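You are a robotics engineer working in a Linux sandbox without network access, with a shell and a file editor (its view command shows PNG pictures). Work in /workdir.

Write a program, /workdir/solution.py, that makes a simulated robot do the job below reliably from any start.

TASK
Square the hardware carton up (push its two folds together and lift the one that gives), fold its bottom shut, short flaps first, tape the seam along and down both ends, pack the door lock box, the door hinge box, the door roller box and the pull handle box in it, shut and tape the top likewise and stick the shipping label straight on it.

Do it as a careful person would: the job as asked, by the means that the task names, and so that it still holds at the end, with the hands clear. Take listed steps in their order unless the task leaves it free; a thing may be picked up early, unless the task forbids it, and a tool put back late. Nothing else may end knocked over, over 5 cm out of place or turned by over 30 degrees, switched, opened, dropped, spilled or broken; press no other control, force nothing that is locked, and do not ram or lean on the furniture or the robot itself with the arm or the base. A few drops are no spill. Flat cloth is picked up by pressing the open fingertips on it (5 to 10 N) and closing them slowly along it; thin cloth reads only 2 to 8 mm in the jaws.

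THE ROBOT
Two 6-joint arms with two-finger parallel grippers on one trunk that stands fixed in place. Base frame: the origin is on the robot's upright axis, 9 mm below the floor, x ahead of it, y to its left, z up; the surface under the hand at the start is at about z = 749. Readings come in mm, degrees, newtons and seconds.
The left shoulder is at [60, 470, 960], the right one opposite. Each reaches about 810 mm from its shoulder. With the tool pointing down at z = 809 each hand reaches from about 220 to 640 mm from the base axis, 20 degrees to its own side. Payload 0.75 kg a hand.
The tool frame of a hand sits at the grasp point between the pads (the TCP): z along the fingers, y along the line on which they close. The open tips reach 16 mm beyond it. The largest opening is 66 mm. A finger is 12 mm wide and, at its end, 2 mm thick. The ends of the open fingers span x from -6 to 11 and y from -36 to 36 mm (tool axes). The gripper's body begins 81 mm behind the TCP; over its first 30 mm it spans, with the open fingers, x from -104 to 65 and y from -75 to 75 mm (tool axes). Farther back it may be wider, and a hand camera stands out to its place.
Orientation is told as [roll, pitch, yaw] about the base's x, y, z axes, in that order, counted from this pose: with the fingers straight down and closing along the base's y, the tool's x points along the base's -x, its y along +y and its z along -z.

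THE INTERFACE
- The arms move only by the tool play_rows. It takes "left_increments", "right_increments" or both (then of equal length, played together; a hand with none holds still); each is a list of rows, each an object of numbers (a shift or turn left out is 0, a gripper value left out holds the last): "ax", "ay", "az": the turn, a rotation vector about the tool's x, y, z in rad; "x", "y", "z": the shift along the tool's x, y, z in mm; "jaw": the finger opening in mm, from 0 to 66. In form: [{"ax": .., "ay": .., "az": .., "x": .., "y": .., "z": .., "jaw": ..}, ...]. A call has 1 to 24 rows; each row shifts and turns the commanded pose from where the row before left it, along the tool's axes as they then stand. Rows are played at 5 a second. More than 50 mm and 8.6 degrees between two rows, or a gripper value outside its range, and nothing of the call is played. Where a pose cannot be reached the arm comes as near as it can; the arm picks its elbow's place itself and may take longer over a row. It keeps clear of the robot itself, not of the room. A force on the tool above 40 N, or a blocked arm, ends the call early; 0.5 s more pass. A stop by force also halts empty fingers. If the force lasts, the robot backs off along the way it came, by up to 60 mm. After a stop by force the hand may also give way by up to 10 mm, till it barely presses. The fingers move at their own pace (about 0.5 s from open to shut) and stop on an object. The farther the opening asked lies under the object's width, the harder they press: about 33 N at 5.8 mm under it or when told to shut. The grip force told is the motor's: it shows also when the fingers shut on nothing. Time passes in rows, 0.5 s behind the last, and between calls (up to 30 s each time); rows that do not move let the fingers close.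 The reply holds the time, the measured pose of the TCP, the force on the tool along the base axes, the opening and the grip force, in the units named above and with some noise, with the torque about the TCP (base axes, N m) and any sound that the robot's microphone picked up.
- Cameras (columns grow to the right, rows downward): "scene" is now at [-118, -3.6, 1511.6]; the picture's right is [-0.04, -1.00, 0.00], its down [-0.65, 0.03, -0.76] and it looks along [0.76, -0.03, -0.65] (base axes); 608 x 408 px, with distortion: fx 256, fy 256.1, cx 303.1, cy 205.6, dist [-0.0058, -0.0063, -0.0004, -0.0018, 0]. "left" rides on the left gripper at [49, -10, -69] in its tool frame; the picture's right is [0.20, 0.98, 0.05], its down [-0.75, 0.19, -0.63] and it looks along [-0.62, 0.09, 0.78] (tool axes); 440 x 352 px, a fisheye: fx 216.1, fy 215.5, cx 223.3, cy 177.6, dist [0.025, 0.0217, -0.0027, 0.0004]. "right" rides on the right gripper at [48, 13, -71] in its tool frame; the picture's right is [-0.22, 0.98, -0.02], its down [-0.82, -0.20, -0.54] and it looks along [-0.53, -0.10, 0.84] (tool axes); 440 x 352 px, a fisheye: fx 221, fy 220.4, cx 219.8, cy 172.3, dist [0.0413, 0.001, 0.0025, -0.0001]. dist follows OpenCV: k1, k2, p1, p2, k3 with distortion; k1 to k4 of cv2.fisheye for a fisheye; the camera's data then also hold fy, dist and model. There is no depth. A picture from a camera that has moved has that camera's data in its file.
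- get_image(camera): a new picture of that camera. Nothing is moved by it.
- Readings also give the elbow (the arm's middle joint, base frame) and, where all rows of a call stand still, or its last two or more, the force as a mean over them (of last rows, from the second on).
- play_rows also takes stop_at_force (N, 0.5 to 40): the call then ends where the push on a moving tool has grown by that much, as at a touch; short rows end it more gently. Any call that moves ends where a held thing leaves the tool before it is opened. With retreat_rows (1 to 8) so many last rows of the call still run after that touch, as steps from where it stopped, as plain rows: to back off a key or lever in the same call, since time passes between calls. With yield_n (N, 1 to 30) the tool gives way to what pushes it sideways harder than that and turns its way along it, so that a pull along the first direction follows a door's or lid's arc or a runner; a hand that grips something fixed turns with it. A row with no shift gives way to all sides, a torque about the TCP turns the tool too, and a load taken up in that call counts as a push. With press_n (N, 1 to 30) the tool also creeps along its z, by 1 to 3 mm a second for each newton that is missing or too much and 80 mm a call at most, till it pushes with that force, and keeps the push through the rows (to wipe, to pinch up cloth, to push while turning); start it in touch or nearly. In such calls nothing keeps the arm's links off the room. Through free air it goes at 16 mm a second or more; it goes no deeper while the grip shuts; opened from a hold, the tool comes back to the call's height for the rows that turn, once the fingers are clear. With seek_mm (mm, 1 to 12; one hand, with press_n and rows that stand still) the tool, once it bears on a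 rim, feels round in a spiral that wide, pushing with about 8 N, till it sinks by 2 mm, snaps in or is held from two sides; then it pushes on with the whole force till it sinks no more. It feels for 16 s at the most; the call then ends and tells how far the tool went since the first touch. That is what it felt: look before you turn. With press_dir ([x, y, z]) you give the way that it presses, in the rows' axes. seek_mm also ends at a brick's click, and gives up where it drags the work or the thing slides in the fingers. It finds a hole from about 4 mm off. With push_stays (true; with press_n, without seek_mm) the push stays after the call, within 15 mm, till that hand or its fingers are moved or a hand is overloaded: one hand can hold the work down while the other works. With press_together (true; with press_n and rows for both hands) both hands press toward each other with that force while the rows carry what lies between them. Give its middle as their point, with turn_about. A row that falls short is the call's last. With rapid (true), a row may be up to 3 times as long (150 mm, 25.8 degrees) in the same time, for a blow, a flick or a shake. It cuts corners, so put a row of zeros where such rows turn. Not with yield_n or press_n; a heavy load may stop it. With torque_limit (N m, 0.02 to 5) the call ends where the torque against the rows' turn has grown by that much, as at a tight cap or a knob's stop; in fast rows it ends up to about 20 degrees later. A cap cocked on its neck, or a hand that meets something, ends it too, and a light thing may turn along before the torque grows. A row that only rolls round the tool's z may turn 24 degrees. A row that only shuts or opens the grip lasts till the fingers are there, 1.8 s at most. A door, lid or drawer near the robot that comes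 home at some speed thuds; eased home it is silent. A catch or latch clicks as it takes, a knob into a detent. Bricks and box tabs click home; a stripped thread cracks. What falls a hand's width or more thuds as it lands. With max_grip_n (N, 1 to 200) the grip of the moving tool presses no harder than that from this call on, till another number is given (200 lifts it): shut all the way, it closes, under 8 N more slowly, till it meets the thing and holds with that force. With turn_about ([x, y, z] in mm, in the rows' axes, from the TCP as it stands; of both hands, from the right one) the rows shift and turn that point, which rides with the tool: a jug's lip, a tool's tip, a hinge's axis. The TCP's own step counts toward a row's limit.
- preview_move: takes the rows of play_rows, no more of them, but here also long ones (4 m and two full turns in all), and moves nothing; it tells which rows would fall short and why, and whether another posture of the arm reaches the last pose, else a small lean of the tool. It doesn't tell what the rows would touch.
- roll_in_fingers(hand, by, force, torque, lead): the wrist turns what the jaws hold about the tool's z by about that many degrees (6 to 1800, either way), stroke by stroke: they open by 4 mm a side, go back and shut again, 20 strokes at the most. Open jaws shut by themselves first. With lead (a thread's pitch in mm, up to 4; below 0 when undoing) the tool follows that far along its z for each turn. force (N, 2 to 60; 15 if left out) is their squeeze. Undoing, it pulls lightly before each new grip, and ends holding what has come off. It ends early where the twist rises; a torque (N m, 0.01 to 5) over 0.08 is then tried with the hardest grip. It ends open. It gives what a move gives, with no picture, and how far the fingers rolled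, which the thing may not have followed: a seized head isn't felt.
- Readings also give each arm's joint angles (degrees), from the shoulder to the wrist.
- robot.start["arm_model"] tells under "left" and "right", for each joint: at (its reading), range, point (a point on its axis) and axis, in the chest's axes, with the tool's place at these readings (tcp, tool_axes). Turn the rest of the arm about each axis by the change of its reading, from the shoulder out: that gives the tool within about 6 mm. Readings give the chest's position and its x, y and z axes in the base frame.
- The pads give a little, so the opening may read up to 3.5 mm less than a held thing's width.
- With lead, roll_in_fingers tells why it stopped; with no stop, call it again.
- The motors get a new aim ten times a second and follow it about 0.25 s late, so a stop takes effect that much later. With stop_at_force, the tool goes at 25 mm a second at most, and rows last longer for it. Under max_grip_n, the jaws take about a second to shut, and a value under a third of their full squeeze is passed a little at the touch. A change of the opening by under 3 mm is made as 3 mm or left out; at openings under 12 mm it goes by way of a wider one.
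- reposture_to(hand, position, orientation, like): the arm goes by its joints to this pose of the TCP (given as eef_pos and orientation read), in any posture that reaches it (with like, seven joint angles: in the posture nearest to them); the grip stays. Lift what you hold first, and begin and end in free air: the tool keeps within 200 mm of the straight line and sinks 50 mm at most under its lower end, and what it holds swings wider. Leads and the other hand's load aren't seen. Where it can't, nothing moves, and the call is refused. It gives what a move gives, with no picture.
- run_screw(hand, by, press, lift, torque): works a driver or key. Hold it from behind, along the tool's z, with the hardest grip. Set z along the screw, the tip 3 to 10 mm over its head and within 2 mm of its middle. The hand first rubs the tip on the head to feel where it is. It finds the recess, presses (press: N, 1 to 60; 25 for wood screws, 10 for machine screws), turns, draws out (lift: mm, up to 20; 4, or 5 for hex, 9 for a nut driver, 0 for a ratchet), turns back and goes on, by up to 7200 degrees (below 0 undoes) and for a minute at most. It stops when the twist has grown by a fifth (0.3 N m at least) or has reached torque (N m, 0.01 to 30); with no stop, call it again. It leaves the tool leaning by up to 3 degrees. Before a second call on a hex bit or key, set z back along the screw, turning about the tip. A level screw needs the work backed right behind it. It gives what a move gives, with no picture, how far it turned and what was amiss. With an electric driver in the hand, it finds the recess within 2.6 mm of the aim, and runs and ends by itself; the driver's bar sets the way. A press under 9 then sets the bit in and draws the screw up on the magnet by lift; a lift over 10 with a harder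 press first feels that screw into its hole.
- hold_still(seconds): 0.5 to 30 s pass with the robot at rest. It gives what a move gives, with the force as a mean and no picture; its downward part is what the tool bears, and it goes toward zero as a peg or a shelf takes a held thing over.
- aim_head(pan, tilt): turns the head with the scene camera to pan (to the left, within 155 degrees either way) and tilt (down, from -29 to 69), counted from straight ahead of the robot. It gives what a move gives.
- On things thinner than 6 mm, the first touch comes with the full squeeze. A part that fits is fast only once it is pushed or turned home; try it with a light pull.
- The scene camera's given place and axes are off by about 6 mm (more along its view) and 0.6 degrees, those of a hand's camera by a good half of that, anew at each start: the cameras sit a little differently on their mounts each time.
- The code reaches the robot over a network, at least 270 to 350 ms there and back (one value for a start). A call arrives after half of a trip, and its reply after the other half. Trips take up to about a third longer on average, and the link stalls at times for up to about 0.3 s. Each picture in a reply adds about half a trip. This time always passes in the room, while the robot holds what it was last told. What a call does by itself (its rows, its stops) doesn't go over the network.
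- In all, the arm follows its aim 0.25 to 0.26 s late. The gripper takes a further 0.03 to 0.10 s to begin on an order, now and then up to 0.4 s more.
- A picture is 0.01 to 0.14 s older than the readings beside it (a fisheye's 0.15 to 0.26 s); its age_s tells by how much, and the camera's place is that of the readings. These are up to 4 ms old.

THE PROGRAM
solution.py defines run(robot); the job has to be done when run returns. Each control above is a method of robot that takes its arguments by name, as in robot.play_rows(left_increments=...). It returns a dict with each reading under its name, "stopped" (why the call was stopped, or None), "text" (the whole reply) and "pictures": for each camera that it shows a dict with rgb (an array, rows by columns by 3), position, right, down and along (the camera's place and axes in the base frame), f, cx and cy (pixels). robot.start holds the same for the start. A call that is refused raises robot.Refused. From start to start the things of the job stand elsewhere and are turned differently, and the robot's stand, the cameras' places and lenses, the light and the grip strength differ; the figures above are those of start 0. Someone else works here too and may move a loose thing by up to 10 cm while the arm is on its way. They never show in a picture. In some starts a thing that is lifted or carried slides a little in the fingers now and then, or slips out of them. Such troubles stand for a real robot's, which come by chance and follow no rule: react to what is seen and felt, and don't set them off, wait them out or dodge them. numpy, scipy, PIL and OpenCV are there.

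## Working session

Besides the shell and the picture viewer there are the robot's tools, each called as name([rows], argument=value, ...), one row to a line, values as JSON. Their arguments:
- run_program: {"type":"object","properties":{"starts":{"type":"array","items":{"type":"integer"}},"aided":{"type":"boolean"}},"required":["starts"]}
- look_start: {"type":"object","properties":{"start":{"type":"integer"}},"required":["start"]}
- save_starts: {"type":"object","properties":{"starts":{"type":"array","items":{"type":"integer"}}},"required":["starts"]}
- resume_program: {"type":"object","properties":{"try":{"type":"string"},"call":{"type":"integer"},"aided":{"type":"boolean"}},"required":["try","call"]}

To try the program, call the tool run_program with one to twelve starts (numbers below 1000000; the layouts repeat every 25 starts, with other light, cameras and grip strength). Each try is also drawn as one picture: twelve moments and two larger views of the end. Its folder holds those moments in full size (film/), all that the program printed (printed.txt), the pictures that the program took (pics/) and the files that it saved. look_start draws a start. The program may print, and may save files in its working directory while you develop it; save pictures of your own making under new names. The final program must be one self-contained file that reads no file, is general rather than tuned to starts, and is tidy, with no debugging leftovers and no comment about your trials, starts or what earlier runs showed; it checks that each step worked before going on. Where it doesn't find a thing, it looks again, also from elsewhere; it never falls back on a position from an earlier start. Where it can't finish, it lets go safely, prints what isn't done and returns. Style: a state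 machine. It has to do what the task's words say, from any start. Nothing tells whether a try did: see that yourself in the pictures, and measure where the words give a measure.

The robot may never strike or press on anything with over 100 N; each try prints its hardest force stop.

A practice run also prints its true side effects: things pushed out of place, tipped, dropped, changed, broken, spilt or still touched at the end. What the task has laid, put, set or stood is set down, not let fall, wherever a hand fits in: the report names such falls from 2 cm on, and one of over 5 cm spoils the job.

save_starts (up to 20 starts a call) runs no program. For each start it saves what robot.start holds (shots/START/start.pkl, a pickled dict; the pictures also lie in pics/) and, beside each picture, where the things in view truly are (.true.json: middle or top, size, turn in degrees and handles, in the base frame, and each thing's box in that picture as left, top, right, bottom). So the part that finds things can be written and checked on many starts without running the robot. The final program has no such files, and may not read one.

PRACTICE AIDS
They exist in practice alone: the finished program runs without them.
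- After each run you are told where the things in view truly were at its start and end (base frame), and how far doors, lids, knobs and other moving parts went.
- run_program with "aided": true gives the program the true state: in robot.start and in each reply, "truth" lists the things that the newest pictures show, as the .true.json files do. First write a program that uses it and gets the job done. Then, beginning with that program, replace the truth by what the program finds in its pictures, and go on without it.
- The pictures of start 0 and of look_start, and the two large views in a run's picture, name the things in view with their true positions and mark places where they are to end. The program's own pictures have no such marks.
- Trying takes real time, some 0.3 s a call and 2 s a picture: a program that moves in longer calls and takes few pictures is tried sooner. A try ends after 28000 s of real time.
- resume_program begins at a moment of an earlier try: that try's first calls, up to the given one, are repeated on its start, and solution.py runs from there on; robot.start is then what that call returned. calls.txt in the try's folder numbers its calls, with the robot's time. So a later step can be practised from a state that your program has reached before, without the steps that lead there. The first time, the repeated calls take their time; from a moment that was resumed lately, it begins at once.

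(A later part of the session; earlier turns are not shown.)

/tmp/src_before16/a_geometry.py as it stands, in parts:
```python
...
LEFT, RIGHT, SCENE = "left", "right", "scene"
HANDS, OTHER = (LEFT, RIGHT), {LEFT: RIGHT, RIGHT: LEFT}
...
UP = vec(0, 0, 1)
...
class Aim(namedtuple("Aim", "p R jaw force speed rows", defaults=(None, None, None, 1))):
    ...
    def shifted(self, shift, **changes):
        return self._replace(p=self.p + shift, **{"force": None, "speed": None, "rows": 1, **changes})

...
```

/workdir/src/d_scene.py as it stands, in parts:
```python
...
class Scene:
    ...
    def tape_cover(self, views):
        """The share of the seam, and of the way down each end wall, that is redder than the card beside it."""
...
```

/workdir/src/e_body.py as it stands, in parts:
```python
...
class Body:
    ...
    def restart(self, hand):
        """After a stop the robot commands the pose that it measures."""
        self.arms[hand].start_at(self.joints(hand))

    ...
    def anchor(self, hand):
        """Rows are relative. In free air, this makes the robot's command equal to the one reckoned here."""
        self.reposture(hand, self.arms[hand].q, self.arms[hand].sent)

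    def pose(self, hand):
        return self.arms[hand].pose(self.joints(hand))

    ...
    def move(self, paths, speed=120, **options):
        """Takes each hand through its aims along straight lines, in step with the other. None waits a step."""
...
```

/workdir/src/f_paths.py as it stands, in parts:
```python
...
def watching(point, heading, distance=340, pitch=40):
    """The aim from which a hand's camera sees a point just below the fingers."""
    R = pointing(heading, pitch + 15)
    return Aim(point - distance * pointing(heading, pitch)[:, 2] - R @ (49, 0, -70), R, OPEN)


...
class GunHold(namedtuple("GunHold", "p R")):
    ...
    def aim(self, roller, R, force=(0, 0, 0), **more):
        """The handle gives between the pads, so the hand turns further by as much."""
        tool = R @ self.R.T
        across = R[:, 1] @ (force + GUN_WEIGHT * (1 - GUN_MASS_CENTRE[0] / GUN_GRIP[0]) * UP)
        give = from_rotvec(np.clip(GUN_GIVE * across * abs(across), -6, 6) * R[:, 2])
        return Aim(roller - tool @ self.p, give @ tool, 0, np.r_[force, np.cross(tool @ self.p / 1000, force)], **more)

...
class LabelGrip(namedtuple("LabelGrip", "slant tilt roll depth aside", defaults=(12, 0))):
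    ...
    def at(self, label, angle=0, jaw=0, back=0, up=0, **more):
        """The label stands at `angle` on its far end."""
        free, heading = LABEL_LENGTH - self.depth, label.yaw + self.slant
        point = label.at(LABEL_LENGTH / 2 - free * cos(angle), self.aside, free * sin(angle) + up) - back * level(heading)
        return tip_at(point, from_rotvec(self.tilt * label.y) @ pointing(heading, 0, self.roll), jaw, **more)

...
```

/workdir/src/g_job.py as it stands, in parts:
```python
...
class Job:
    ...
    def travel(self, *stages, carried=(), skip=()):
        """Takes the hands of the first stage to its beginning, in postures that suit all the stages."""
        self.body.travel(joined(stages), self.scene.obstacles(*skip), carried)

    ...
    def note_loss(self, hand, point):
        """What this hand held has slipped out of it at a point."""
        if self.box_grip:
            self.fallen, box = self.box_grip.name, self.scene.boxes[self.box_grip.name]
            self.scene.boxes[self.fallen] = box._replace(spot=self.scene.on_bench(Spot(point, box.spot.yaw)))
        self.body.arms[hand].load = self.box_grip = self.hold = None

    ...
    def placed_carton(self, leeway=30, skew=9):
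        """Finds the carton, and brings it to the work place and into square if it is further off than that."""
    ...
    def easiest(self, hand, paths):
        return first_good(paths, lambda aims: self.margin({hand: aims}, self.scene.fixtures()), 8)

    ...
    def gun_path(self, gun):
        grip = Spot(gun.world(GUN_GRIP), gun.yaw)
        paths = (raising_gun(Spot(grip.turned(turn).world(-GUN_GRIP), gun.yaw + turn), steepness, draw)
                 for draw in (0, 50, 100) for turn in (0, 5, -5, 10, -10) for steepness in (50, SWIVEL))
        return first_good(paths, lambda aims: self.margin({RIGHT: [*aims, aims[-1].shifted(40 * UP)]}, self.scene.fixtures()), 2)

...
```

```bash
cd /workdir && ./ed e <<'E'
                for hand in tracks:
                    self.restart(hand)
=>
                for hand in HANDS if reply["stopped"] else tracks:
                    self.restart(hand)
====
        """After a stop the robot commands the pose that it measures."""
=>
        """After a stop of either hand the robot commands the poses that it measures."""
E
./ed g <<'E'
        if self.hold:
            return "tape"
        path = self.gun_path(gun)
=>
        if not body.arms[LEFT].wrench.any():    # a stop has ended the push on the flaps
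            body.move({LEFT: [body.aim(LEFT).shifted(-2 * UP, force=-14 * UP, rows=4)]})
        if self.hold:
            return "tape"
        path = self.gun_path(gun)
====
        scene, carton = self.scene, self.scene.carton
        self.travel({hand: self.easiest(hand, ([watching(carton.at(-100
=>
        scene, carton = self.scene, self.placed_carton(45)
        self.travel({hand: self.easiest(hand, ([watching(carton.at(-100
====
min(scene.tape_cover(views)) < 0.6
=>
min(scene.tape_cover(views)) < 0.8
E
grep -n "def shifted" -A3 src/a_geometry.py; grep -n "def over_long_flap" -A14 src/f_paths.py; grep -n "Slip\b" src/*.py; grep -n "suppress\|except" src/[a-g]*.py
```

```text
99:    def shifted(self, shift, **changes):
100-        return self._replace(p=self.p + shift, **{"force": None, "speed": None, "rows": 1, **changes})
101-
102-    def but(self, **changes):
126:def over_long_flap(carton, hand, angle, force=0, up=0, beyond=16, push=(0, 0)):
127-    """The shut fingers lie across the edge of the long flap on that hand's side, their tips `beyond` it."""
128-    own = facing(carton, hand)
129-    edge = own.at(25, FLAP * sin(angle) - WIDTH / 2, SHUT_END + 1 + FLAP * cos(angle) + up)
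130-    heading, pitch = own.yaw + np.interp(angle, (45, 90), (115, 108)), np.interp(angle, (0, 50, 75, 90), (12, 22, 22, 21))
131-    return tip_at(edge + beyond * pointing(heading, pitch - 20)[:, 2], pointing(heading, pitch, -90 * SIDES[hand]), 0,
132-                  push[0] * own.x + push[1] * own.y - force * UP)
133-
134-
135-def shutting_long_flap(carton, hand, angle=0):
136-    """The path that folds a long flap half way, from the angle at which it stands, and the one that shuts it."""
137-    begin = [over_long_flap(carton, hand, 0, up=25, beyond=-25), over_long_flap(carton, hand, 0, up=12).but(speed=100),
138-             *(over_long_flap(carton, hand, fold, 7, push=(0, 1)) for fold in (3, 15, 30, 45))]
139-    if angle > 25:
140-        begin = [over_long_flap(carton, hand, 30, up=30), over_long_flap(carton, hand, 35, up=8), begin[-1]]
src/b_arm.py:23:class Slip(Setback):
src/e_body.py:86:                raise (Slip if "left the tool" in stopped else Setback)(stopped)
src/g_job.py:443:        with contextlib.suppress(Slip):     # a flap that is pinched right down slides in the fingers
src/e_body.py:19:        except self.robot.Refused as refusal:
src/g_job.py:51:        except (Setback, *FAILED_FITS) as setback:
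src/g_job.py:81:                with contextlib.suppress(Setback):
src/g_job.py:83:            with contextlib.suppress(Setback):
src/g_job.py:102:            with contextlib.suppress(Setback):
src/g_job.py:252:        except Setback:
src/g_job.py:416:                with contextlib.suppress(Setback):
src/g_job.py:443:        with contextlib.suppress(Slip):     # a flap that is pinched right down slides in the fingers
src/g_job.py:505:        except Setback:
```

```bash
cd /workdir && ./mk resume=117_start64:200 until=spread_flaps away
```

```text
Traceback (most recent call last):
  File "/workdir/./mk", line 9, in <module>
    d,n=o['resume'].split(':'); r=(int(n),pickle.load(open(f'/workdir/runs/{d}/states.pkl','rb'))[int(n)])
                                                      ~~~~^^^^^^^^^^^^^^^^^^^^^^^^^^^^^^^^^^^^^^
FileNotFoundError: [Errno 2] No such file or directory: '/workdir/runs/117_start64/states.pkl'
```

resume_program(try="117_start64", call=200, aided=true)

```text
start 64: the program ran to its end; ended at 402 s after 3 calls; force stops 0; side effects: hp carton front bottom is still touched; hp carton back is still touched; hp carton back bottom is still touched; picture: runs/135_start64/film.png
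truly, at the start (base frame, mm): hardware carton middle [389.0, 129.0, 747.0], turned -86.0 degrees; door lock box middle [673.0, 380.0, 765.0], turned -101.0 degrees; hardware carton inside top [345.0, 126.0, 824.0], turned -86.0 degrees; door hinge box middle [380.0, 326.0, 762.0], turned 84.0 degrees; door roller box middle [310.0, 403.0, 766.0], turned -126.0 degrees; pull handle box middle [612.0, 161.0, 761.0], turned -146.0 degrees; shipping label middle [582.0, -216.0, 821.0], turned -84.0 degrees; hardware carton back bottom flap middle [312.0, -27.0, 757.0], turned to 0.0 degrees (shut 90.0, open 0.0); hardware carton back wall middle [400.0, -20.0, 757.0], turned to 178.0 degrees (shut 90.0, open 0.0); hardware carton back top flap middle [489.0, -14.0, 757.0], turned to 0.0 degrees (shut 90.0, open 0.0); hardware carton front bottom flap middle [301.0, 123.0, 747.0], turned to 0.0 degrees (shut 90.0, open 0.0); hardware carton left bottom flap middle [302.0, 153.0, 754.0], turned to 0.0 degrees (shut 90.0, open 0.0); hardware carton left wall middle [387.0, 159.0, 754.0], turned to 2.0 degrees (shut 90.0, open 0.0); hardware carton front top flap middle [478.0, 136.0, 747.0], turned to 0.0 degrees (shut 90.0, open 0.0); hardware carton left top flap middle [472.0, 165.0, 754.0], turned to 0.0 degrees (shut 90.0, open 0.0); label feeder middle [608.0, -213.0, 783.0], turned -84.0 degrees
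truly, at the end (base frame, mm): hardware carton middle [332.0, -84.0, 872.0], turned -22.0 degrees; door lock box middle [503.0, 352.0, 765.0], turned 90.0 degrees; hardware carton inside top [361.0, -13.0, 917.0], turned -22.0 degrees; door hinge box middle [380.0, 326.0, 762.0], turned 84.0 degrees; door roller box middle [310.0, 403.0, 766.0], turned -126.0 degrees; pull handle box middle [432.0, 495.0, 761.0], turned -180.0 degrees; shipping label middle [582.0, -216.0, 821.0], turned -84.0 degrees; hardware carton back bottom flap middle [381.0, 20.0, 923.0], turned to 90.1 degrees (shut 90.0, open 0.0); hardware carton front bottom flap middle [346.0, -49.0, 924.0], turned to 88.8 degrees (shut 90.0, open 0.0); hardware carton left bottom flap middle [300.0, 11.0, 919.0], turned to 89.8 degrees (shut 90.0, open 0.0); hardware carton right bottom flap middle [428.0, -39.0, 919.0], turned to 89.8 degrees (shut 90.0, open 0.0); hardware carton back wall middle [396.0, 56.0, 872.0], turned to 92.6 degrees (shut 90.0, open 0.0); hardware carton left wall middle [265.0, 27.0, 872.0], turned to 87.4 degrees (shut 90.0, open 0.0); hardware carton back top flap middle [396.0, 57.0, 783.0], turned to -1.7 degrees (shut 90.0, open 0.0); hardware carton front top flap middle [332.0, -82.0, 783.0], turned to 3.3 degrees (shut 90.0, open 0.0); hardware carton left top flap middle [265.0, 27.0, 787.0], turned to 0.0 degrees (shut 90.0, open 0.0)
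truly, parts that move: hardware carton back bottom flap turns from 90 (shut) to 0 (open) degrees: 0 at the start, -2.5 to 90.1 on the way, 90.1 at the end; hardware carton back wall turns from 90 (shut) to 0 (open) degrees: 178 at the start, 45 to 178 on the way, 92.6 at the end; hardware carton back top flap turns from 90 (shut) to 0 (open) degrees: 0 at the start, -1.7 to 5.4 on the way, -1.7 at the end; hardware carton front bottom flap turns from 90 (shut) to 0 (open) degrees: 0 at the start, -1.2 to 90.3 on the way, 88.8 at the end; hardware carton left bottom flap turns from 90 (shut) to 0 (open) degrees: 0 at the start, 0 to 104.6 on the way, 89.8 at the end; hardware carton left wall turns from 90 (shut) to 0 (open) degrees: 2 at the start, 2 to 135 on the way, 87.4 at the end; hardware carton front top flap turns from 90 (shut) to 0 (open) degrees: 0 at the start, -2.5 to 3.3 on the way, 3.3 at the end; hardware carton left top flap turns from 90 (shut) to 0 (open) degrees: 0 at the start, 0 to 0 on the way, 0 at the end
None [356.9, -1.4, 939.6] [-4.5, 6.9, 18.7] [266.2, -159.1, 1067.9] 65.9
[356.9, -1.4, 939.6] [-4.5, 6.3, 19.7]
[356.9, -1.4, 939.6] [-5.5, 5.7, 18.3]
```

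```bash
cd /workdir && grep "|l\|Setback\|==\|b=\|{tape\|{carton\|rror" runs/135_start64/log.txt | cut -c1-200
```

```text
grep: runs/135_start64/log.txt: No such file or directory
```

```bash
cd /workdir && grep "== take_gun" runs/133_start213/log.txt; cat > dev/x_stop.py <<'E'
_tg = Job.take_gun
def tg(self):
    if not DEV.get('did'):
        DEV['did'] = 1; b = self.body
        log('left before', I(b.readings['left_ft_force']))
        try: b.move({RIGHT: [b.aim(RIGHT).shifted(vec(0, -60, 40))]}, stop_at_force=0.5)
        finally: log('left after', I(b.readings['left_ft_force']))
    return _tg(self)
Job.take_gun = tg
E
N=$(grep -m1 -o "take_gun @[0-9]*" runs/133_start213/log.txt | cut -d@ -f2); echo $N; ./mk resume=133_start213:$N until=spread_flaps away extra=x_stop
```

```text
 == take_gun @215 t=441
 == take_gun @389 t=880
215
```

resume_program(try="133_start213", call=215, aided=true)

```text
start 213: the program ran to its end; ended at 585 s after 59 calls; force stops 0; side effects: none; picture: runs/136_start213/film.png
truly, at the start (base frame, mm): hardware carton middle [456.0, 25.0, 751.0], turned -99.0 degrees; door lock box middle [640.0, 269.0, 767.0], turned -22.0 degrees; hardware carton inside top [412.0, 33.0, 828.0], turned -99.0 degrees; door hinge box middle [646.0, 86.0, 764.0], turned -88.0 degrees; door roller box middle [470.0, 232.0, 768.0], turned -98.0 degrees; pull handle box middle [317.0, 213.0, 763.0], turned 124.0 degrees; shipping label middle [586.0, -340.0, 824.0], turned -86.0 degrees; hardware carton back bottom flap middle [345.0, -108.0, 760.0], turned to 0.0 degrees (shut 90.0, open 0.0); hardware carton back wall middle [432.0, -122.0, 760.0], turned to 178.0 degrees (shut 90.0, open 0.0); hardware carton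 front bottom flap middle [369.0, 40.0, 751.0], turned to 0.0 degrees (shut 90.0, open 0.0); hardware carton back top flap middle [520.0, -137.0, 760.0], turned to 0.0 degrees (shut 90.0, open 0.0); hardware carton left bottom flap middle [378.0, 69.0, 758.0], turned to 0.0 degrees (shut 90.0, open 0.0); hardware carton left wall middle [461.0, 55.0, 758.0], turned to 2.0 degrees (shut 90.0, open 0.0); hardware carton front top flap middle [544.0, 11.0, 751.0], turned to 0.0 degrees (shut 90.0, open 0.0); hardware carton left top flap middle [545.0, 41.0, 758.0], turned to 0.0 degrees (shut 90.0, open 0.0); label feeder middle [612.0, -338.0, 787.0], turned -86.0 degrees
truly, at the end (base frame, mm): hardware carton middle [340.0, -78.0, 802.0], turned 148.0 degrees; shipping label middle [586.0, -340.0, 824.0], turned -86.0 degrees; hardware carton back wall middle [415.0, 56.0, 802.0], turned to 92.6 degrees (shut 90.0, open 0.0); hardware carton back top flap middle [415.0, 57.0, 891.0], turned to -0.6 degrees (shut 90.0, open 0.0); hardware carton front top flap middle [340.0, -77.0, 891.0], turned to 0.7 degrees (shut 90.0, open 0.0); hardware carton back bottom flap middle [395.0, 24.0, 751.0], turned to 90.2 degrees (shut 90.0, open 0.0); hardware carton right wall middle [286.0, 46.0, 802.0], turned to 87.4 degrees (shut 90.0, open 0.0); hardware carton right top flap middle [286.0, 45.0, 887.0], turned to -0.0 degrees (shut 90.0, open 0.0); hardware carton left wall middle [468.0, -67.0, 802.0], turned to 87.4 degrees (shut 90.0, open 0.0); hardware carton left top flap middle [468.0, -67.0, 887.0], turned to 0.0 degrees (shut 90.0, open 0.0); label feeder middle [612.0, -338.0, 787.0], turned -86.0 degrees; leaflet middle [858.0, -76.0, 882.0], turned -86.0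 degrees
truly, parts that move: hardware carton back bottom flap turns from 90 (shut) to 0 (open) degrees: 0 at the start, -1.5 to 90.3 on the way, 90.2 at the end; hardware carton back wall turns from 90 (shut) to 0 (open) degrees: 178 at the start, 45 to 178 on the way, 92.6 at the end; hardware carton front bottom flap turns from 90 (shut) to 0 (open) degrees: 0 at the start, -0.9 to 90.3 on the way, 90.2 at the end; hardware carton back top flap turns from 90 (shut) to 0 (open) degrees: 0 at the start, -0.8 to 6.3 on the way, -0.6 at the end; hardware carton left bottom flap turns from 90 (shut) to 0 (open) degrees: 0 at the start, 0 to 103.1 on the way, 89.9 at the end; hardware carton left wall turns from 90 (shut) to 0 (open) degrees: 2 at the start, 2 to 135 on the way, 87.4 at the end; hardware carton front top flap turns from 90 (shut) to 0 (open) degrees: 0 at the start, -4 to 1.8 on the way, 0.7 at the end; hardware carton left top flap turns from 90 (shut) to 0 (open) degrees: 0 at the start, 0 to 0 on the way, 0 at the end
```

```bash
cd /workdir && grep "|l\|left\|Setback\|==\|b=\|{tape\|{carton\|rror" runs/136_start213/log.txt | cut -c1-180
```

```text
 == take_gun @215 t=442
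 left before -4,7,16
 #216 |r 268,-153,1056 e-2,59,-37 dq11  STOP stopped in row 1 (right hand): the force on the tool changed by as much as was asked; the commanded pose now l  C 363,-9,876 y-27 w87  
 left after -1,1,2
 >> Setback in take_gun: stopped in row 1 (right hand): the force on the tool changed by as much as was asked; the commanded pose now lies on the row's line, as far along as the to
 == take_gun @217 t=444
 #218 |l 348,-10,929 f-1,2,14
 == tape @226 t=465
 #231 |l 349,-10,929 f-3,2,13 |r 483,-58,1072 e-1,1,-3 f-3,-10,-10 g23.1  <<heard: rip>>  G149,12,133 a48 R122,0,7
 #232 |l 349,-11,929 f1,1,14 |r 432,-30,1132 e4,2,1 f10,12,2 g21.8  <<heard: rip>>  G149,30,132 a48 R92,6,66
 #234 |l 388,43,928  G148,32,132 a48 R53,-4,65
 #235 |l 388,43,928 |r 254,56,1128 e7,-3,2 g21.8  <<heard: rip, rip, rip, rip>>  G149,30,132 a48 R-95,0,65
 #240 |l 395,56,1000 e2,0,10  G146,39,135 a47 R-153,13,144
 == put_gun_back @240 t=509
 == check_tape @247 t=526
 #248 |l 269,138,1062 e-1,1,9
 #249 |r 271,-151,1054  (slr6)  {carton -3,1 0° s0 87,88,87,87}
 #254 |l 182,121,1023 e-1,-1,8  (slr9)  {carton 1,-2 1° s0 85,101,90,92}  {tape 100,100,100}
 == turn_over @257 t=541
 #258 |l 276,133,1059 e0,2,6
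 #259 |r 273,-154,1055  (slr12)  {carton -3,1 0° s0 87,93,87,88}
 #263 |l 425,106,869 e6,0,12
 #266 |r 310,-128,857  (slr15)  {carton 1,-2 1° s0 86,95,91,95}
 #270 |l 402,59,868 e5,-2,11 |r 331,-82,856 f-8,-13,7
 #271 |l 399,71,950 e2,0,4 f14,1,-9 |r 316,-66,943 e2,-4,-2  C 367,-3,941 y139 w87 up-50,27,7
 #272 |l 416,60,832 e4,-2,9 f14,-1,-6 |r 330,-75,819 e2,-3,-4  C 378,-11,806 y148 w87 up0,57,3
 #273 |l 433,90,829 e3,-1,7 |r 310,-101,823  C 377,-11,802 y148 w87
 == spread_flaps @273 t=582
 == end t=582 cpu=5 mb=190
```

```bash
cd /workdir && sed -n '133,146p' runs/133_start213/log.txt | grep "|l" | cut -c1-100; grep -n "^STIFFNESS\|^SAG\|^LAG" src/b_arm.py; grep -n "^ #21[6-9]" runs/136_start213/log.txt | cut -c1-80
```

```text
 #228 |l 347,-9,929 e7,3,-1 f-2,4,17 |r 482,-57,1074 e-2,2,-1 f-5,-10,-9 g22.8  <<heard: rip>>  G149
 #229 |l 347,-10,929 e7,3,-1 f-3,5,15 |r 431,-29,1130 e3,3,0 f11,11,2 g21.8  <<heard: rip>>  G147,29
 #231 |l 386,42,928 f-2,2,17  C 361,-11,876 y-27 w87   bt=-2  G148,30,130 a49 R56,-4,65
 #232 |l 386,42,928 f-1,2,19 |r 254,56,1126 e6,-3,1 g21.8  <<heard: rip, rip, rip, rip>>  G147,30,13
 #237 |l 394,57,988  G147,40,133 a48 R-152,11,144
8:STIFFNESS = np.radians([43, 265, 227, 78, 37, 10.4])    # N m per degree
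9:SAG = vec(0, 0.1, 0.11, 0.45, 0.22, 0)                  # degrees per N m of the arm's own weight
10:LAG = vec(0.24, 0.58, 0.5, 0.18, 0.15, 0.32)            # degrees by which friction holds a joint back
4: #216 |r 268,-153,1056 e-2,59,-37 dq11  STOP stopped in row 1 (right hand): th
8: #218 |l 348,-10,929 f-1,2,14
9: #219 |r 457,-467,867  (sr0)  {gun -5,0 -0°}
```

```bash
cd /workdir && ./ed g <<'E'
            body.move({LEFT: [body.aim(LEFT).shifted(-2 * UP, force=-14 * UP, rows=4)]})
=>
            body.anchor(LEFT)
            body.move({LEFT: [body.aim(LEFT).shifted(-UP, force=-14 * UP, rows=4)]})
E
./mk resume=133_start213:215 until=put_gun_back away extra=x_stop
```

```text
(no output)
```

resume_program(try="133_start213", call=215, aided=true)

```text
start 213: the program ran to its end; ended at 513 s after 27 calls; force stops 0; side effects: hp gun is still touched; picture: runs/137_start213/film.png
truly, at the start (base frame, mm): hardware carton middle [456.0, 25.0, 751.0], turned -99.0 degrees; door lock box middle [640.0, 269.0, 767.0], turned -22.0 degrees; hardware carton inside top [412.0, 33.0, 828.0], turned -99.0 degrees; door hinge box middle [646.0, 86.0, 764.0], turned -88.0 degrees; door roller box middle [470.0, 232.0, 768.0], turned -98.0 degrees; pull handle box middle [317.0, 213.0, 763.0], turned 124.0 degrees; shipping label middle [586.0, -340.0, 824.0], turned -86.0 degrees; hardware carton back bottom flap middle [345.0, -108.0, 760.0], turned to 0.0 degrees (shut 90.0, open 0.0); hardware carton back wall middle [432.0, -122.0, 760.0], turned to 178.0 degrees (shut 90.0, open 0.0); hardware carton front bottom flap middle [369.0, 40.0, 751.0], turned to 0.0 degrees (shut 90.0, open 0.0); hardware carton back top flap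 middle [520.0, -137.0, 760.0], turned to 0.0 degrees (shut 90.0, open 0.0); hardware carton left bottom flap middle [378.0, 69.0, 758.0], turned to 0.0 degrees (shut 90.0, open 0.0); hardware carton left wall middle [461.0, 55.0, 758.0], turned to 2.0 degrees (shut 90.0, open 0.0); hardware carton front top flap middle [544.0, 11.0, 751.0], turned to 0.0 degrees (shut 90.0, open 0.0); hardware carton left top flap middle [545.0, 41.0, 758.0], turned to 0.0 degrees (shut 90.0, open 0.0); label feeder middle [612.0, -338.0, 787.0], turned -86.0 degrees
truly, at the end (base frame, mm): hardware carton middle [325.0, -77.0, 876.0], turned -27.0 degrees; hardware carton inside top [360.0, -9.0, 920.0], turned -27.0 degrees; red tape gun middle [301.0, 29.0, 1147.0], turned 143.0 degrees; hardware carton back bottom flap middle [384.0, 23.0, 926.0], turned to 90.3 degrees (shut 90.0, open 0.0); hardware carton back wall middle [401.0, 57.0, 876.0], turned to 92.6 degrees (shut 90.0, open 0.0); hardware carton left bottom flap middle [301.0, 20.0, 923.0], turned to 90.0 degrees (shut 90.0, open 0.0); hardware carton right bottom flap middle [425.0, -40.0, 923.0], turned to 90.0 degrees (shut 90.0, open 0.0); hardware carton front bottom flap middle [343.0, -43.0, 926.0], turned to 90.3 degrees (shut 90.0, open 0.0); hardware carton left wall middle [268.0, 38.0, 876.0], turned to 87.4 degrees (shut 90.0, open 0.0); hardware carton right wall middle [458.0, -59.0, 876.0], turned to 87.4 degrees (shut 90.0, open 0.0)
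truly, parts that move: hardware carton back bottom flap turns from 90 (shut) to 0 (open) degrees: 0 at the start, 0 to 90.3 on the way, 90.3 at the end; hardware carton back wall turns from 90 (shut) to 0 (open) degrees: 178 at the start, 92.6 to 178 on the way, 92.6 at the end; hardware carton front bottom flap turns from 90 (shut) to 0 (open) degrees: 0 at the start, 0 to 90.3 on the way, 90.3 at the end; hardware carton back top flap turns from 90 (shut) to 0 (open) degrees: 0 at the start, 0 to 0 on the way, 0 at the end; hardware carton left bottom flap turns from 90 (shut) to 0 (open) degrees: 0 at the start, 0 to 90 on the way, 90 at the end; hardware carton left wall turns from 90 (shut) to 0 (open) degrees: 2 at the start, 2 to 87.4 on the way, 87.4 at the end; hardware carton front top flap turns from 90 (shut) to 0 (open) degrees: 0 at the start, 0 to 1.9 on the way, 1.9 at the end; hardware carton left top flap turns from 90 (shut) to 0 (open) degrees: 0 at the start, 0 to 0 on the way, 0 at the end
```

```bash
cd /workdir && grep "|l\|left\|Setback\|==\|b=\|{tape\|{carton\|rror" runs/137_start213/log.txt | cut -c1-150
```

```text
 == take_gun @215 t=442
 left before -3,5,16
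 #216 |r 268,-153,1056 e-2,59,-37 dq11  STOP stopped in row 1 (right hand): the force on the tool changed by as much as was asked; the commanded pose 
 left after -1,1,1
 >> Setback in take_gun: stopped in row 1 (right hand): the force on the tool changed by as much as was asked; the commanded pose now lies on the row'
 == take_gun @217 t=444
 #219 |l 347,-10,929 f-1,2,15
 == tape @227 t=466
 #232 |l 348,-10,928 f-6,4,19 |r 484,-59,1070 g22.8  <<heard: rip>>  G143,12,134 a47 R122,0,9
 #233 |l 348,-10,928 f-2,2,18 |r 431,-31,1128 e3,2,0 f11,10,3 g21.8  <<heard: rip>>  G141,31,135 a46 R90,7,66
 #235 |l 386,41,928 f0,1,17  G143,30,133 a47 R54,-4,65
 #236 |l 386,41,928 f0,1,18 |r 254,56,1124 e6,-3,1 g21.8  <<heard: rip, rip, rip, rip>>  G144,31,131 a48 R-96,-2,65
 #241 |l 394,56,989  G142,38,135 a46 R-149,12,143
 == put_gun_back @241 t=510
 == end t=510 cpu=1 mb=128
```

```bash
cd /workdir && sed -n '428,456p' src/g_job.py; sed -n '100,182p' src/e_body.py; grep -n "anchor" src/[a-g]*.py
```

```text
        return "fold_short_flaps"

    # ---- shutting and taping

    def fold_short_flaps(self):
        body, scene, carton = self.body, self.scene, self.placed_carton()
        if max(scene.flaps[1::2]) > 30:
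            return "fold_long_flaps"
        hand = RIGHT if scene.flaps[2] < 45 else LEFT
        flare = scene.flare()[0]
        self.travel(*shutting_short_flap(carton, hand, flare))
        if self.has_moved(scene.find_carton, carton):
            return "fold_short_flaps"
        fold, ease = shutting_short_flap(scene.carton, hand, flare)
        scene.flaps[1 - SIDES[hand]] = 85
        with contextlib.suppress(Slip):     # a flap that is pinched right down slides in the fingers
            body.move(fold, 50)
        body.wait(8 if hand == RIGHT else 1)
        body.move(ease, 80)
        if hand == LEFT:
            return "fold_long_flaps"
        for hand in HANDS:
            body.anchor(hand)
        return "fold_short_flaps"

    def begin_long_flap(self, hand):
        """Folds a long flap half way. Returns the carton, and the path that shuts the flap."""
        carton = self.locate_carton([hand])
        number = 2 + SIDES[hand]
                track += zip(self.arms[hand].line(q, aim, count), np.linspace(wrench, goal, count + 1)[1:], [aim.jaw] * count)
        self.play({hand: track[1:] for hand, track in tracks.items()}, **options)

    def between(self, hand, postures):
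        """Postures a row apart that lead from the present one through these. The wrist passes straight in one step."""
        arm, way = self.arms[hand], []
        for a, b in zip([arm.q, *postures], postures):
            poses = [arm.forward(q) for q in np.linspace(a, b, 7)]
            pace = max(max(norm(u[0] - v[0]) / 40, norm(to_rotvec(u[1].T @ v[1])) / 7.6) for u, v in zip(poses, poses[1:]))
            way += list(np.linspace(a, b, math.ceil(max(6 * pace, abs(b - a).max() / 12, 0.5)) + 1)[1:])
        for q in way[:-1]:
            q[4] = math.copysign(max(abs(q[4]), STRAIGHT), q[4])
        return way

    def swing(self, ways, jaw):
        """Takes the arms through these postures. Where a wrist is straight, rows fail, so there the arm goes by its joints."""
        while ways:
            legs = {hand: list(itertools.takewhile(self.arms[hand].bent_alike, way)) for hand, way in ways.items()}
            self.play({hand: [(q, np.zeros(6), jaw) for q in leg or [self.arms[hand].q]] for hand, leg in legs.items()})
            ways = {hand: way[len(legs[hand]):] for hand, way in ways.items() if len(way) > len(legs[hand])}
            for hand, way in ways.items():
                while len(way) > 1 and abs(way[0][4]) < STRAIGHT:
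                    way.pop(0)
                self.reposture(hand, way[0], self.arms[hand].forward(way[0]))
                self.arms[hand].start_at(way.pop(0))
            ways = {hand: way for hand, way in ways.items() if way}

    def posture_for(self, hand, aims):
        """The posture at the first aim that suits the aims after it."""
        arm = self.arms[hand]
        aims = [arm.within_reach(aim) for aim in aims]
        goal = max(arm.postures(aims[0]), default=None, key=lambda q: min(arm.ease(aims, q), 9) - abs(q - arm.q).max() / 45)
        if goal is None or arm.ease(aims, goal) < -12:
            raise Setback(f"the {hand} hand cannot work at {np.round(aims[0].p)}")
        return goal

    def from_other_arm(self, hand, centres, radii):
        other = self.arms[OTHER[hand]]
        other_centres, other_radii = other.spheres(other.q, other.jaw)
        return ((cdist(other_centres, centres) - radii).T - other_radii).min()

    def route(self, hand, goal, jaw, blocks, carried):
        """A clear way to a posture, which is slower where it is narrow."""
        arm = self.arms[hand]

        def room(q):
            """From the things on the bench, and from the other arm."""
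            points = swept([arm.pose(q).but(jaw=jaw)], carried)
            return vec(clearance(points, blocks),
                       min(self.from_other_arm(hand, points, 0), self.from_other_arm(hand, *arm.spheres(q, jaw))))

        ends = [(arm.pose(q).p, room(q) - 3) for q in (arm.q, goal)]

        def spare_room(q):
            """Less room will do near the ends of the way, if they have less."""
            needed = np.min([there + 0.2 * norm(arm.pose(q).p - end) for end, there in ends], axis=0)
            return (room(q) - np.minimum(needed, 20)).min()

        def raised(q, lift, back):
            pose = arm.pose(q)
            lift += (max(end[2] for end, _ in ends) - pose.p[2]) / 2
            return arm.nearest(arm.postures(pose.shifted(lift * UP - back * level(q[0]))), q)

        def way_by(stops):
            way = self.between(hand, [np.clip(q, JOINT_LOW, JOINT_HIGH) for q in stops if q is not None] + [goal])
            return [q for a, b in zip([arm.q, *way], way)
                    for q in np.linspace(a, b, 2 + sum(room((a + b) / 2).min() < narrow for narrow in (50, 25)))[1:]]

        detours = ([raised(q, lift, back) for q in (arm.q, goal) if lift] for lift, back in
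                   ((0, 0), (50, 10), (100, 30), (60, 100), (170, 60), (150, 150), (60, 200), (250, 120)))
        way = first_good(map(way_by, detours), lambda way: min(map(spare_room, way)), 0)
        if min(map(spare_room, way)) < -25:
            raise Setback(f"the {hand} hand has no clear way to {np.round(arm.pose(goal).p)}")
        return way

    def travel(self, paths, blocks, carried=()):
        """Takes one hand after the other through free air to where its path begins. `carried` are points in the tool frame."""
        goals = {hand: self.posture_for(hand, aims) for hand, aims in paths.items()}
        for hand in sorted(paths, key=lambda hand: -self.from_other_arm(hand, *self.arms[hand].spheres(goals[hand], OPEN))):
            jaw = paths[hand][0].jaw
            self.swing({hand: self.route(hand, goals[hand], max(self.arms[hand].jaw, jaw or 0), blocks, carried)}, jaw)

src/e_body.py:42:    def anchor(self, hand):
src/g_job.py:84:                body.anchor(hand)
src/g_job.py:150:            body.anchor(hand)
src/g_job.py:450:            body.anchor(hand)
src/g_job.py:498:            body.anchor(LEFT)
```

```bash
cd /workdir && ./ed g <<'E'
            with contextlib.suppress(Setback):
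                body.anchor(hand)
            if arm.load and body.gap(hand) < 15:
                self.note_loss(hand, pose.p)
=>
            if arm.load and body.gap(hand) < 15:
                self.note_loss(hand, pose.p)
        for hand in hands:
            with contextlib.suppress(Setback):
                body.anchor(hand)
E
./ed f <<'E'
(-90, 0, 90), (3, 5, -1))
=>
(-90, 0, 90), (3, 5, 1))
E
./mk final && python3 dev/mc.py 13,22 && df -h /workdir | tail -1 && du -sh runs
```

```text
13 park5 drag2 in8 {} [] 13s
22 park6 drag2 in26 {} [] 35s
/dev/vda        252G   12G   70G  15% /
11G	runs
```

run_program(starts=[301,304,305,307,310,312,313,314,315,316,318,322])

```text
start 301: the program ran to its end; ended at 1080 s after 438 calls; force stops 0; side effects: none; picture: runs/138_start301/film.png
truly, at the start (base frame, mm): hardware carton middle [431.0, 23.0, 748.0], turned -96.0 degrees; door lock box middle [670.0, 123.0, 765.0], turned -58.0 degrees; hardware carton inside top [387.0, 27.0, 825.0], turned -96.0 degrees; door hinge box middle [623.0, 259.0, 762.0], turned 69.0 degrees; door roller box middle [460.0, 313.0, 767.0], turned 51.0 degrees; pull handle box middle [365.0, 274.0, 761.0], turned 90.0 degrees; shipping label middle [521.0, -309.0, 821.0], turned -109.0 degrees; hardware carton back bottom flap middle [328.0, -118.0, 757.0], turned to 0.0 degrees (shut 90.0, open 0.0); hardware carton back wall middle [417.0, -126.0, 757.0], turned to 178.0 degrees (shut 90.0, open 0.0); hardware carton front bottom flap middle [343.0, 31.0, 748.0], turned to 0.0 degrees (shut 90.0, open 0.0); hardware carton left bottom flap middle [349.0, 61.0, 754.0], turned to 0.0 degrees (shut 90.0, open 0.0); hardware carton left wall middle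 [434.0, 53.0, 754.0], turned to 2.0 degrees (shut 90.0, open 0.0); hardware carton back top flap middle [505.0, -135.0, 757.0], turned to 0.0 degrees (shut 90.0, open 0.0); hardware carton front top flap middle [519.0, 14.0, 748.0], turned to 0.0 degrees (shut 90.0, open 0.0); hardware carton left top flap middle [519.0, 45.0, 754.0], turned to 0.0 degrees (shut 90.0, open 0.0); label feeder middle [545.0, -318.0, 784.0], turned -109.0 degrees
truly, at the end (base frame, mm): hardware carton middle [350.0, -60.0, 798.0], turned 148.0 degrees; hardware carton inside top [391.0, 5.0, 754.0], turned 148.0 degrees; shipping label middle [373.0, -25.0, 851.0], turned -120.0 degrees; red tape gun middle [498.0, -499.0, 775.0], turned 31.0 degrees; label feeder middle [545.0, -318.0, 784.0], turned -109.0 degrees; hardware carton right top flap middle [331.0, 44.0, 845.0], turned to 89.9 degrees (shut 90.0, open 0.0); hardware carton back wall middle [427.0, 73.0, 798.0], turned to 92.1 degrees (shut 90.0, open 0.0); hardware carton right wall middle [298.0, 63.0, 798.0], turned to 87.9 degrees (shut 90.0, open 0.0); hardware carton back top flap middle [407.0, 41.0, 849.0], turned to 90.2 degrees (shut 90.0, open 0.0); hardware carton front top flap middle [370.0, -28.0, 849.0], turned to 90.2 degrees (shut 90.0, open 0.0)
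truly, parts that move: hardware carton back bottom flap turns from 90 (shut) to 0 (open) degrees: 0 at the start, -1.3 to 90.3 on the way, 90.2 at the end; hardware carton back wall turns from 90 (shut) to 0 (open) degrees: 178 at the start, 45.4 to 178 on the way, 92.1 at the end; hardware carton front bottom flap turns from 90 (shut) to 0 (open) degrees: 0 at the start, 0 to 90.3 on the way, 90.2 at the end; hardware carton left bottom flap turns from 90 (shut) to 0 (open) degrees: 0 at the start, 0 to 105.1 on the way, 89.7 at the end; hardware carton left wall turns from 90 (shut) to 0 (open) degrees: 2 at the start, 2 to 134.6 on the way, 87.9 at the end; hardware carton back top flap turns from 90 (shut) to 0 (open) degrees: 0 at the start, -49.1 to 90.3 on the way, 90.2 at the end; hardware carton front top flap turns from 90 (shut) to 0 (open) degrees: 0 at the start, -51.6 to 90.3 on the way, 90.2 at the end; hardware carton left top flap turns from 90 (shut) to 0 (open) degrees: 0 at the start, 0 to 143.7 on the way, 89.9 at the end
The label is 1.4 degrees off the seam's line.
The job is done.

start 304: the program ran to its end; ended at 1106 s after 444 calls; force stops 0; side effects: none; picture: runs/138_start304/film.png
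truly, at the start (base frame, mm): door lock box middle [569.0, 319.0, 766.0], turned 121.0 degrees; hardware carton inside top [402.0, -36.0, 826.0], turned -117.0 degrees; door hinge box middle [648.0, 151.0, 763.0], turned 168.0 degrees; door roller box middle [347.0, 186.0, 767.0], turned -6.0 degrees; pull handle box middle [414.0, 334.0, 762.0], turned -121.0 degrees; shipping label middle [566.0, -314.0, 823.0], turned -70.0 degrees; hardware carton back bottom flap middle [296.0, -150.0, 758.0], turned to 0.0 degrees (shut 90.0, open 0.0); hardware carton front bottom flap middle [363.0, -16.0, 749.0], turned to 0.0 degrees (shut 90.0, open 0.0); hardware carton left bottom flap middle [380.0, 9.0, 756.0], turned to 0.0 degrees (shut 90.0, open 0.0); wedge board middle [410.0, 879.0, 755.0], turned -93.0 degrees; hardware carton back wall middle [375.0, -190.0, 758.0], turned to 178.0 degrees (shut 90.0, open 0.0); hardware carton left wall middle [456.0, -29.0, 756.0], turned to 2.0 degrees (shut 90.0, open 0.0); hardware carton back top flap middle [455.0, -229.0, 758.0], turned to 0.0 degrees (shut 90.0, open 0.0); hardware carton front top flap middle [522.0, -95.0, 749.0], turned to 0.0 degrees (shut 90.0, open 0.0); hardware carton left top flap middle [532.0, -67.0, 756.0], turned to 0.0 degrees (shut 90.0, open 0.0); steel mesh sheet middle [624.0, 832.0, 773.0], turned -131.0 degrees
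truly, at the end (base frame, mm): hardware carton middle [332.0, -73.0, 800.0], turned 150.0 degrees; hardware carton inside top [370.0, -6.0, 755.0], turned 150.0 degrees; shipping label middle [350.0, -34.0, 852.0], turned -118.0 degrees; red tape gun middle [555.0, -505.0, 777.0], turned 28.0 degrees; label feeder middle [591.0, -305.0, 785.0], turned -70.0 degrees; hardware carton front top flap middle [351.0, -40.0, 850.0], turned to 90.3 degrees (shut 90.0, open 0.0); hardware carton back wall middle [403.0, 63.0, 800.0], turned to 92.5 degrees (shut 90.0, open 0.0); hardware carton left top flap middle [426.0, -40.0, 847.0], turned to 90.0 degrees (shut 90.0, open 0.0); hardware carton right top flap middle [309.0, 31.0, 847.0], turned to 90.0 degrees (shut 90.0, open 0.0); hardware carton back top flap middle [384.0, 30.0, 850.0], turned to 90.2 degrees (shut 90.0, open 0.0); hardware carton right wall middle [275.0, 49.0, 800.0], turned to 87.5 degrees (shut 90.0, open 0.0); hardware carton left wall middle [460.0, -58.0, 800.0], turned to 87.5 degrees (shut 90.0, open 0.0)
truly, parts that move: hardware carton back bottom flap turns from 90 (shut) to 0 (open) degrees: 0 at the start, -1.4 to 90.3 on the way, 90.2 at the end; hardware carton front bottom flap turns from 90 (shut) to 0 (open) degrees: 0 at the start, -1.5 to 90.3 on the way, 90.2 at the end; hardware carton left bottom flap turns from 90 (shut) to 0 (open) degrees: 0 at the start, 0 to 104 on the way, 89.7 at the end; hardware carton back wall turns from 90 (shut) to 0 (open) degrees: 178 at the start, 45 to 178 on the way, 92.5 at the end; hardware carton left wall turns from 90 (shut) to 0 (open) degrees: 2 at the start, 2 to 135 on the way, 87.5 at the end; hardware carton back top flap turns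 from 90 (shut) to 0 (open) degrees: 0 at the start, -50 to 90.3 on the way, 90.2 at the end; hardware carton front top flap turns from 90 (shut) to 0 (open) degrees: 0 at the start, -53 to 90.3 on the way, 90.3 at the end; hardware carton left top flap turns from 90 (shut) to 0 (open) degrees: 0 at the start, 0 to 147.4 on the way, 90 at the end
The label is 1.5 degrees off the seam's line.
The job is done.

start 305: the program ran to its end; ended at 1046 s after 442 calls; force stops 0; side effects: none; picture: runs/138_start305/film.png
truly, at the start (base frame, mm): door lock box middle [633.0, 101.0, 768.0], turned -165.0 degrees; hardware carton inside top [397.0, 149.0, 828.0], turned -115.0 degrees; door hinge box middle [649.0, 233.0, 765.0], turned -65.0 degrees; door roller box middle [395.0, 355.0, 769.0], turned 97.0 degrees; pull handle box middle [326.0, 415.0, 764.0], turned 83.0 degrees; shipping label middle [549.0, -227.0, 825.0], turned -107.0 degrees; hardware carton back wall middle [373.0, -6.0, 761.0], turned to 178.0 degrees (shut 90.0, open 0.0); hardware carton back bottom flap middle [293.0, 32.0, 761.0], turned to 0.0 degrees (shut 90.0, open 0.0); hardware carton back top flap middle [454.0, -43.0, 761.0], turned to 0.0 degrees (shut 90.0, open 0.0); hardware carton left bottom flap middle [373.0, 193.0, 758.0], turned to 0.0 degrees (shut 90.0, open 0.0); hardware carton front bottom flap middle [357.0, 168.0, 752.0], turned to 0.0 degrees (shut 90.0, open 0.0); hardware carton front top flap middle [517.0, 92.0, 752.0], turned to 0.0 degrees (shut 90.0, open 0.0); hardware carton left wall middle [450.0, 157.0, 758.0], turned to 2.0 degrees (shut 90.0, open 0.0); hardware carton left top flap middle [527.0, 121.0, 758.0],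 turned to 0.0 degrees (shut 90.0, open 0.0); label feeder middle [574.0, -235.0, 787.0], turned -107.0 degrees; red tape gun middle [476.0, -419.0, 779.0], turned -27.0 degrees
truly, at the end (base frame, mm): hardware carton middle [361.0, -71.0, 802.0], turned 151.0 degrees; hardware carton inside top [399.0, -5.0, 758.0], turned 151.0 degrees; shipping label middle [386.0, -36.0, 855.0], turned -120.0 degrees; red tape gun middle [483.0, -427.0, 779.0], turned -27.0 degrees; label feeder middle [574.0, -235.0, 787.0], turned -108.0 degrees; hardware carton front top flap middle [380.0, -38.0, 853.0], turned to 90.2 degrees (shut 90.0, open 0.0); hardware carton back wall middle [438.0, 62.0, 802.0], turned to 89.5 degrees (shut 90.0, open 0.0); hardware carton right top flap middle [339.0, 29.0, 849.0], turned to 89.9 degrees (shut 90.0, open 0.0); hardware carton right wall middle [306.0, 48.0, 802.0], turned to 90.5 degrees (shut 90.0, open 0.0); hardware carton left top flap middle [459.0, -38.0, 849.0], turned to 89.9 degrees (shut 90.0, open 0.0); hardware carton back top flap middle [419.0, 28.0, 853.0], turned to 90.2 degrees (shut 90.0, open 0.0)
truly, parts that move: hardware carton back wall turns from 90 (shut) to 0 (open) degrees: 178 at the start, 45 to 178 on the way, 89.5 at the end; hardware carton back bottom flap turns from 90 (shut) to 0 (open) degrees: 0 at the start, -0.7 to 90.3 on the way, 90 at the end; hardware carton back top flap turns from 90 (shut) to 0 (open) degrees: 0 at the start, -53 to 90.3 on the way, 90.2 at the end; hardware carton left bottom flap turns from 90 (shut) to 0 (open) degrees: 0 at the start, 0 to 107.2 on the way, 89.7 at the end; hardware carton front bottom flap turns from 90 (shut) to 0 (open) degrees: 0 at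 the start, 0 to 90.3 on the way, 90.2 at the end; hardware carton front top flap turns from 90 (shut) to 0 (open) degrees: 0 at the start, -52.6 to 90.3 on the way, 90.2 at the end; hardware carton left wall turns from 90 (shut) to 0 (open) degrees: 2 at the start, 2 to 135 on the way, 90.5 at the end; hardware carton left top flap turns from 90 (shut) to 0 (open) degrees: 0 at the start, 0 to 139.4 on the way, 89.9 at the end
The label is 1.2 degrees off the seam's line.
The job is done.

start 307: the program ran to its end; ended at 1046 s after 428 calls; force stops 0; side effects: none; picture: runs/138_start307/film.png
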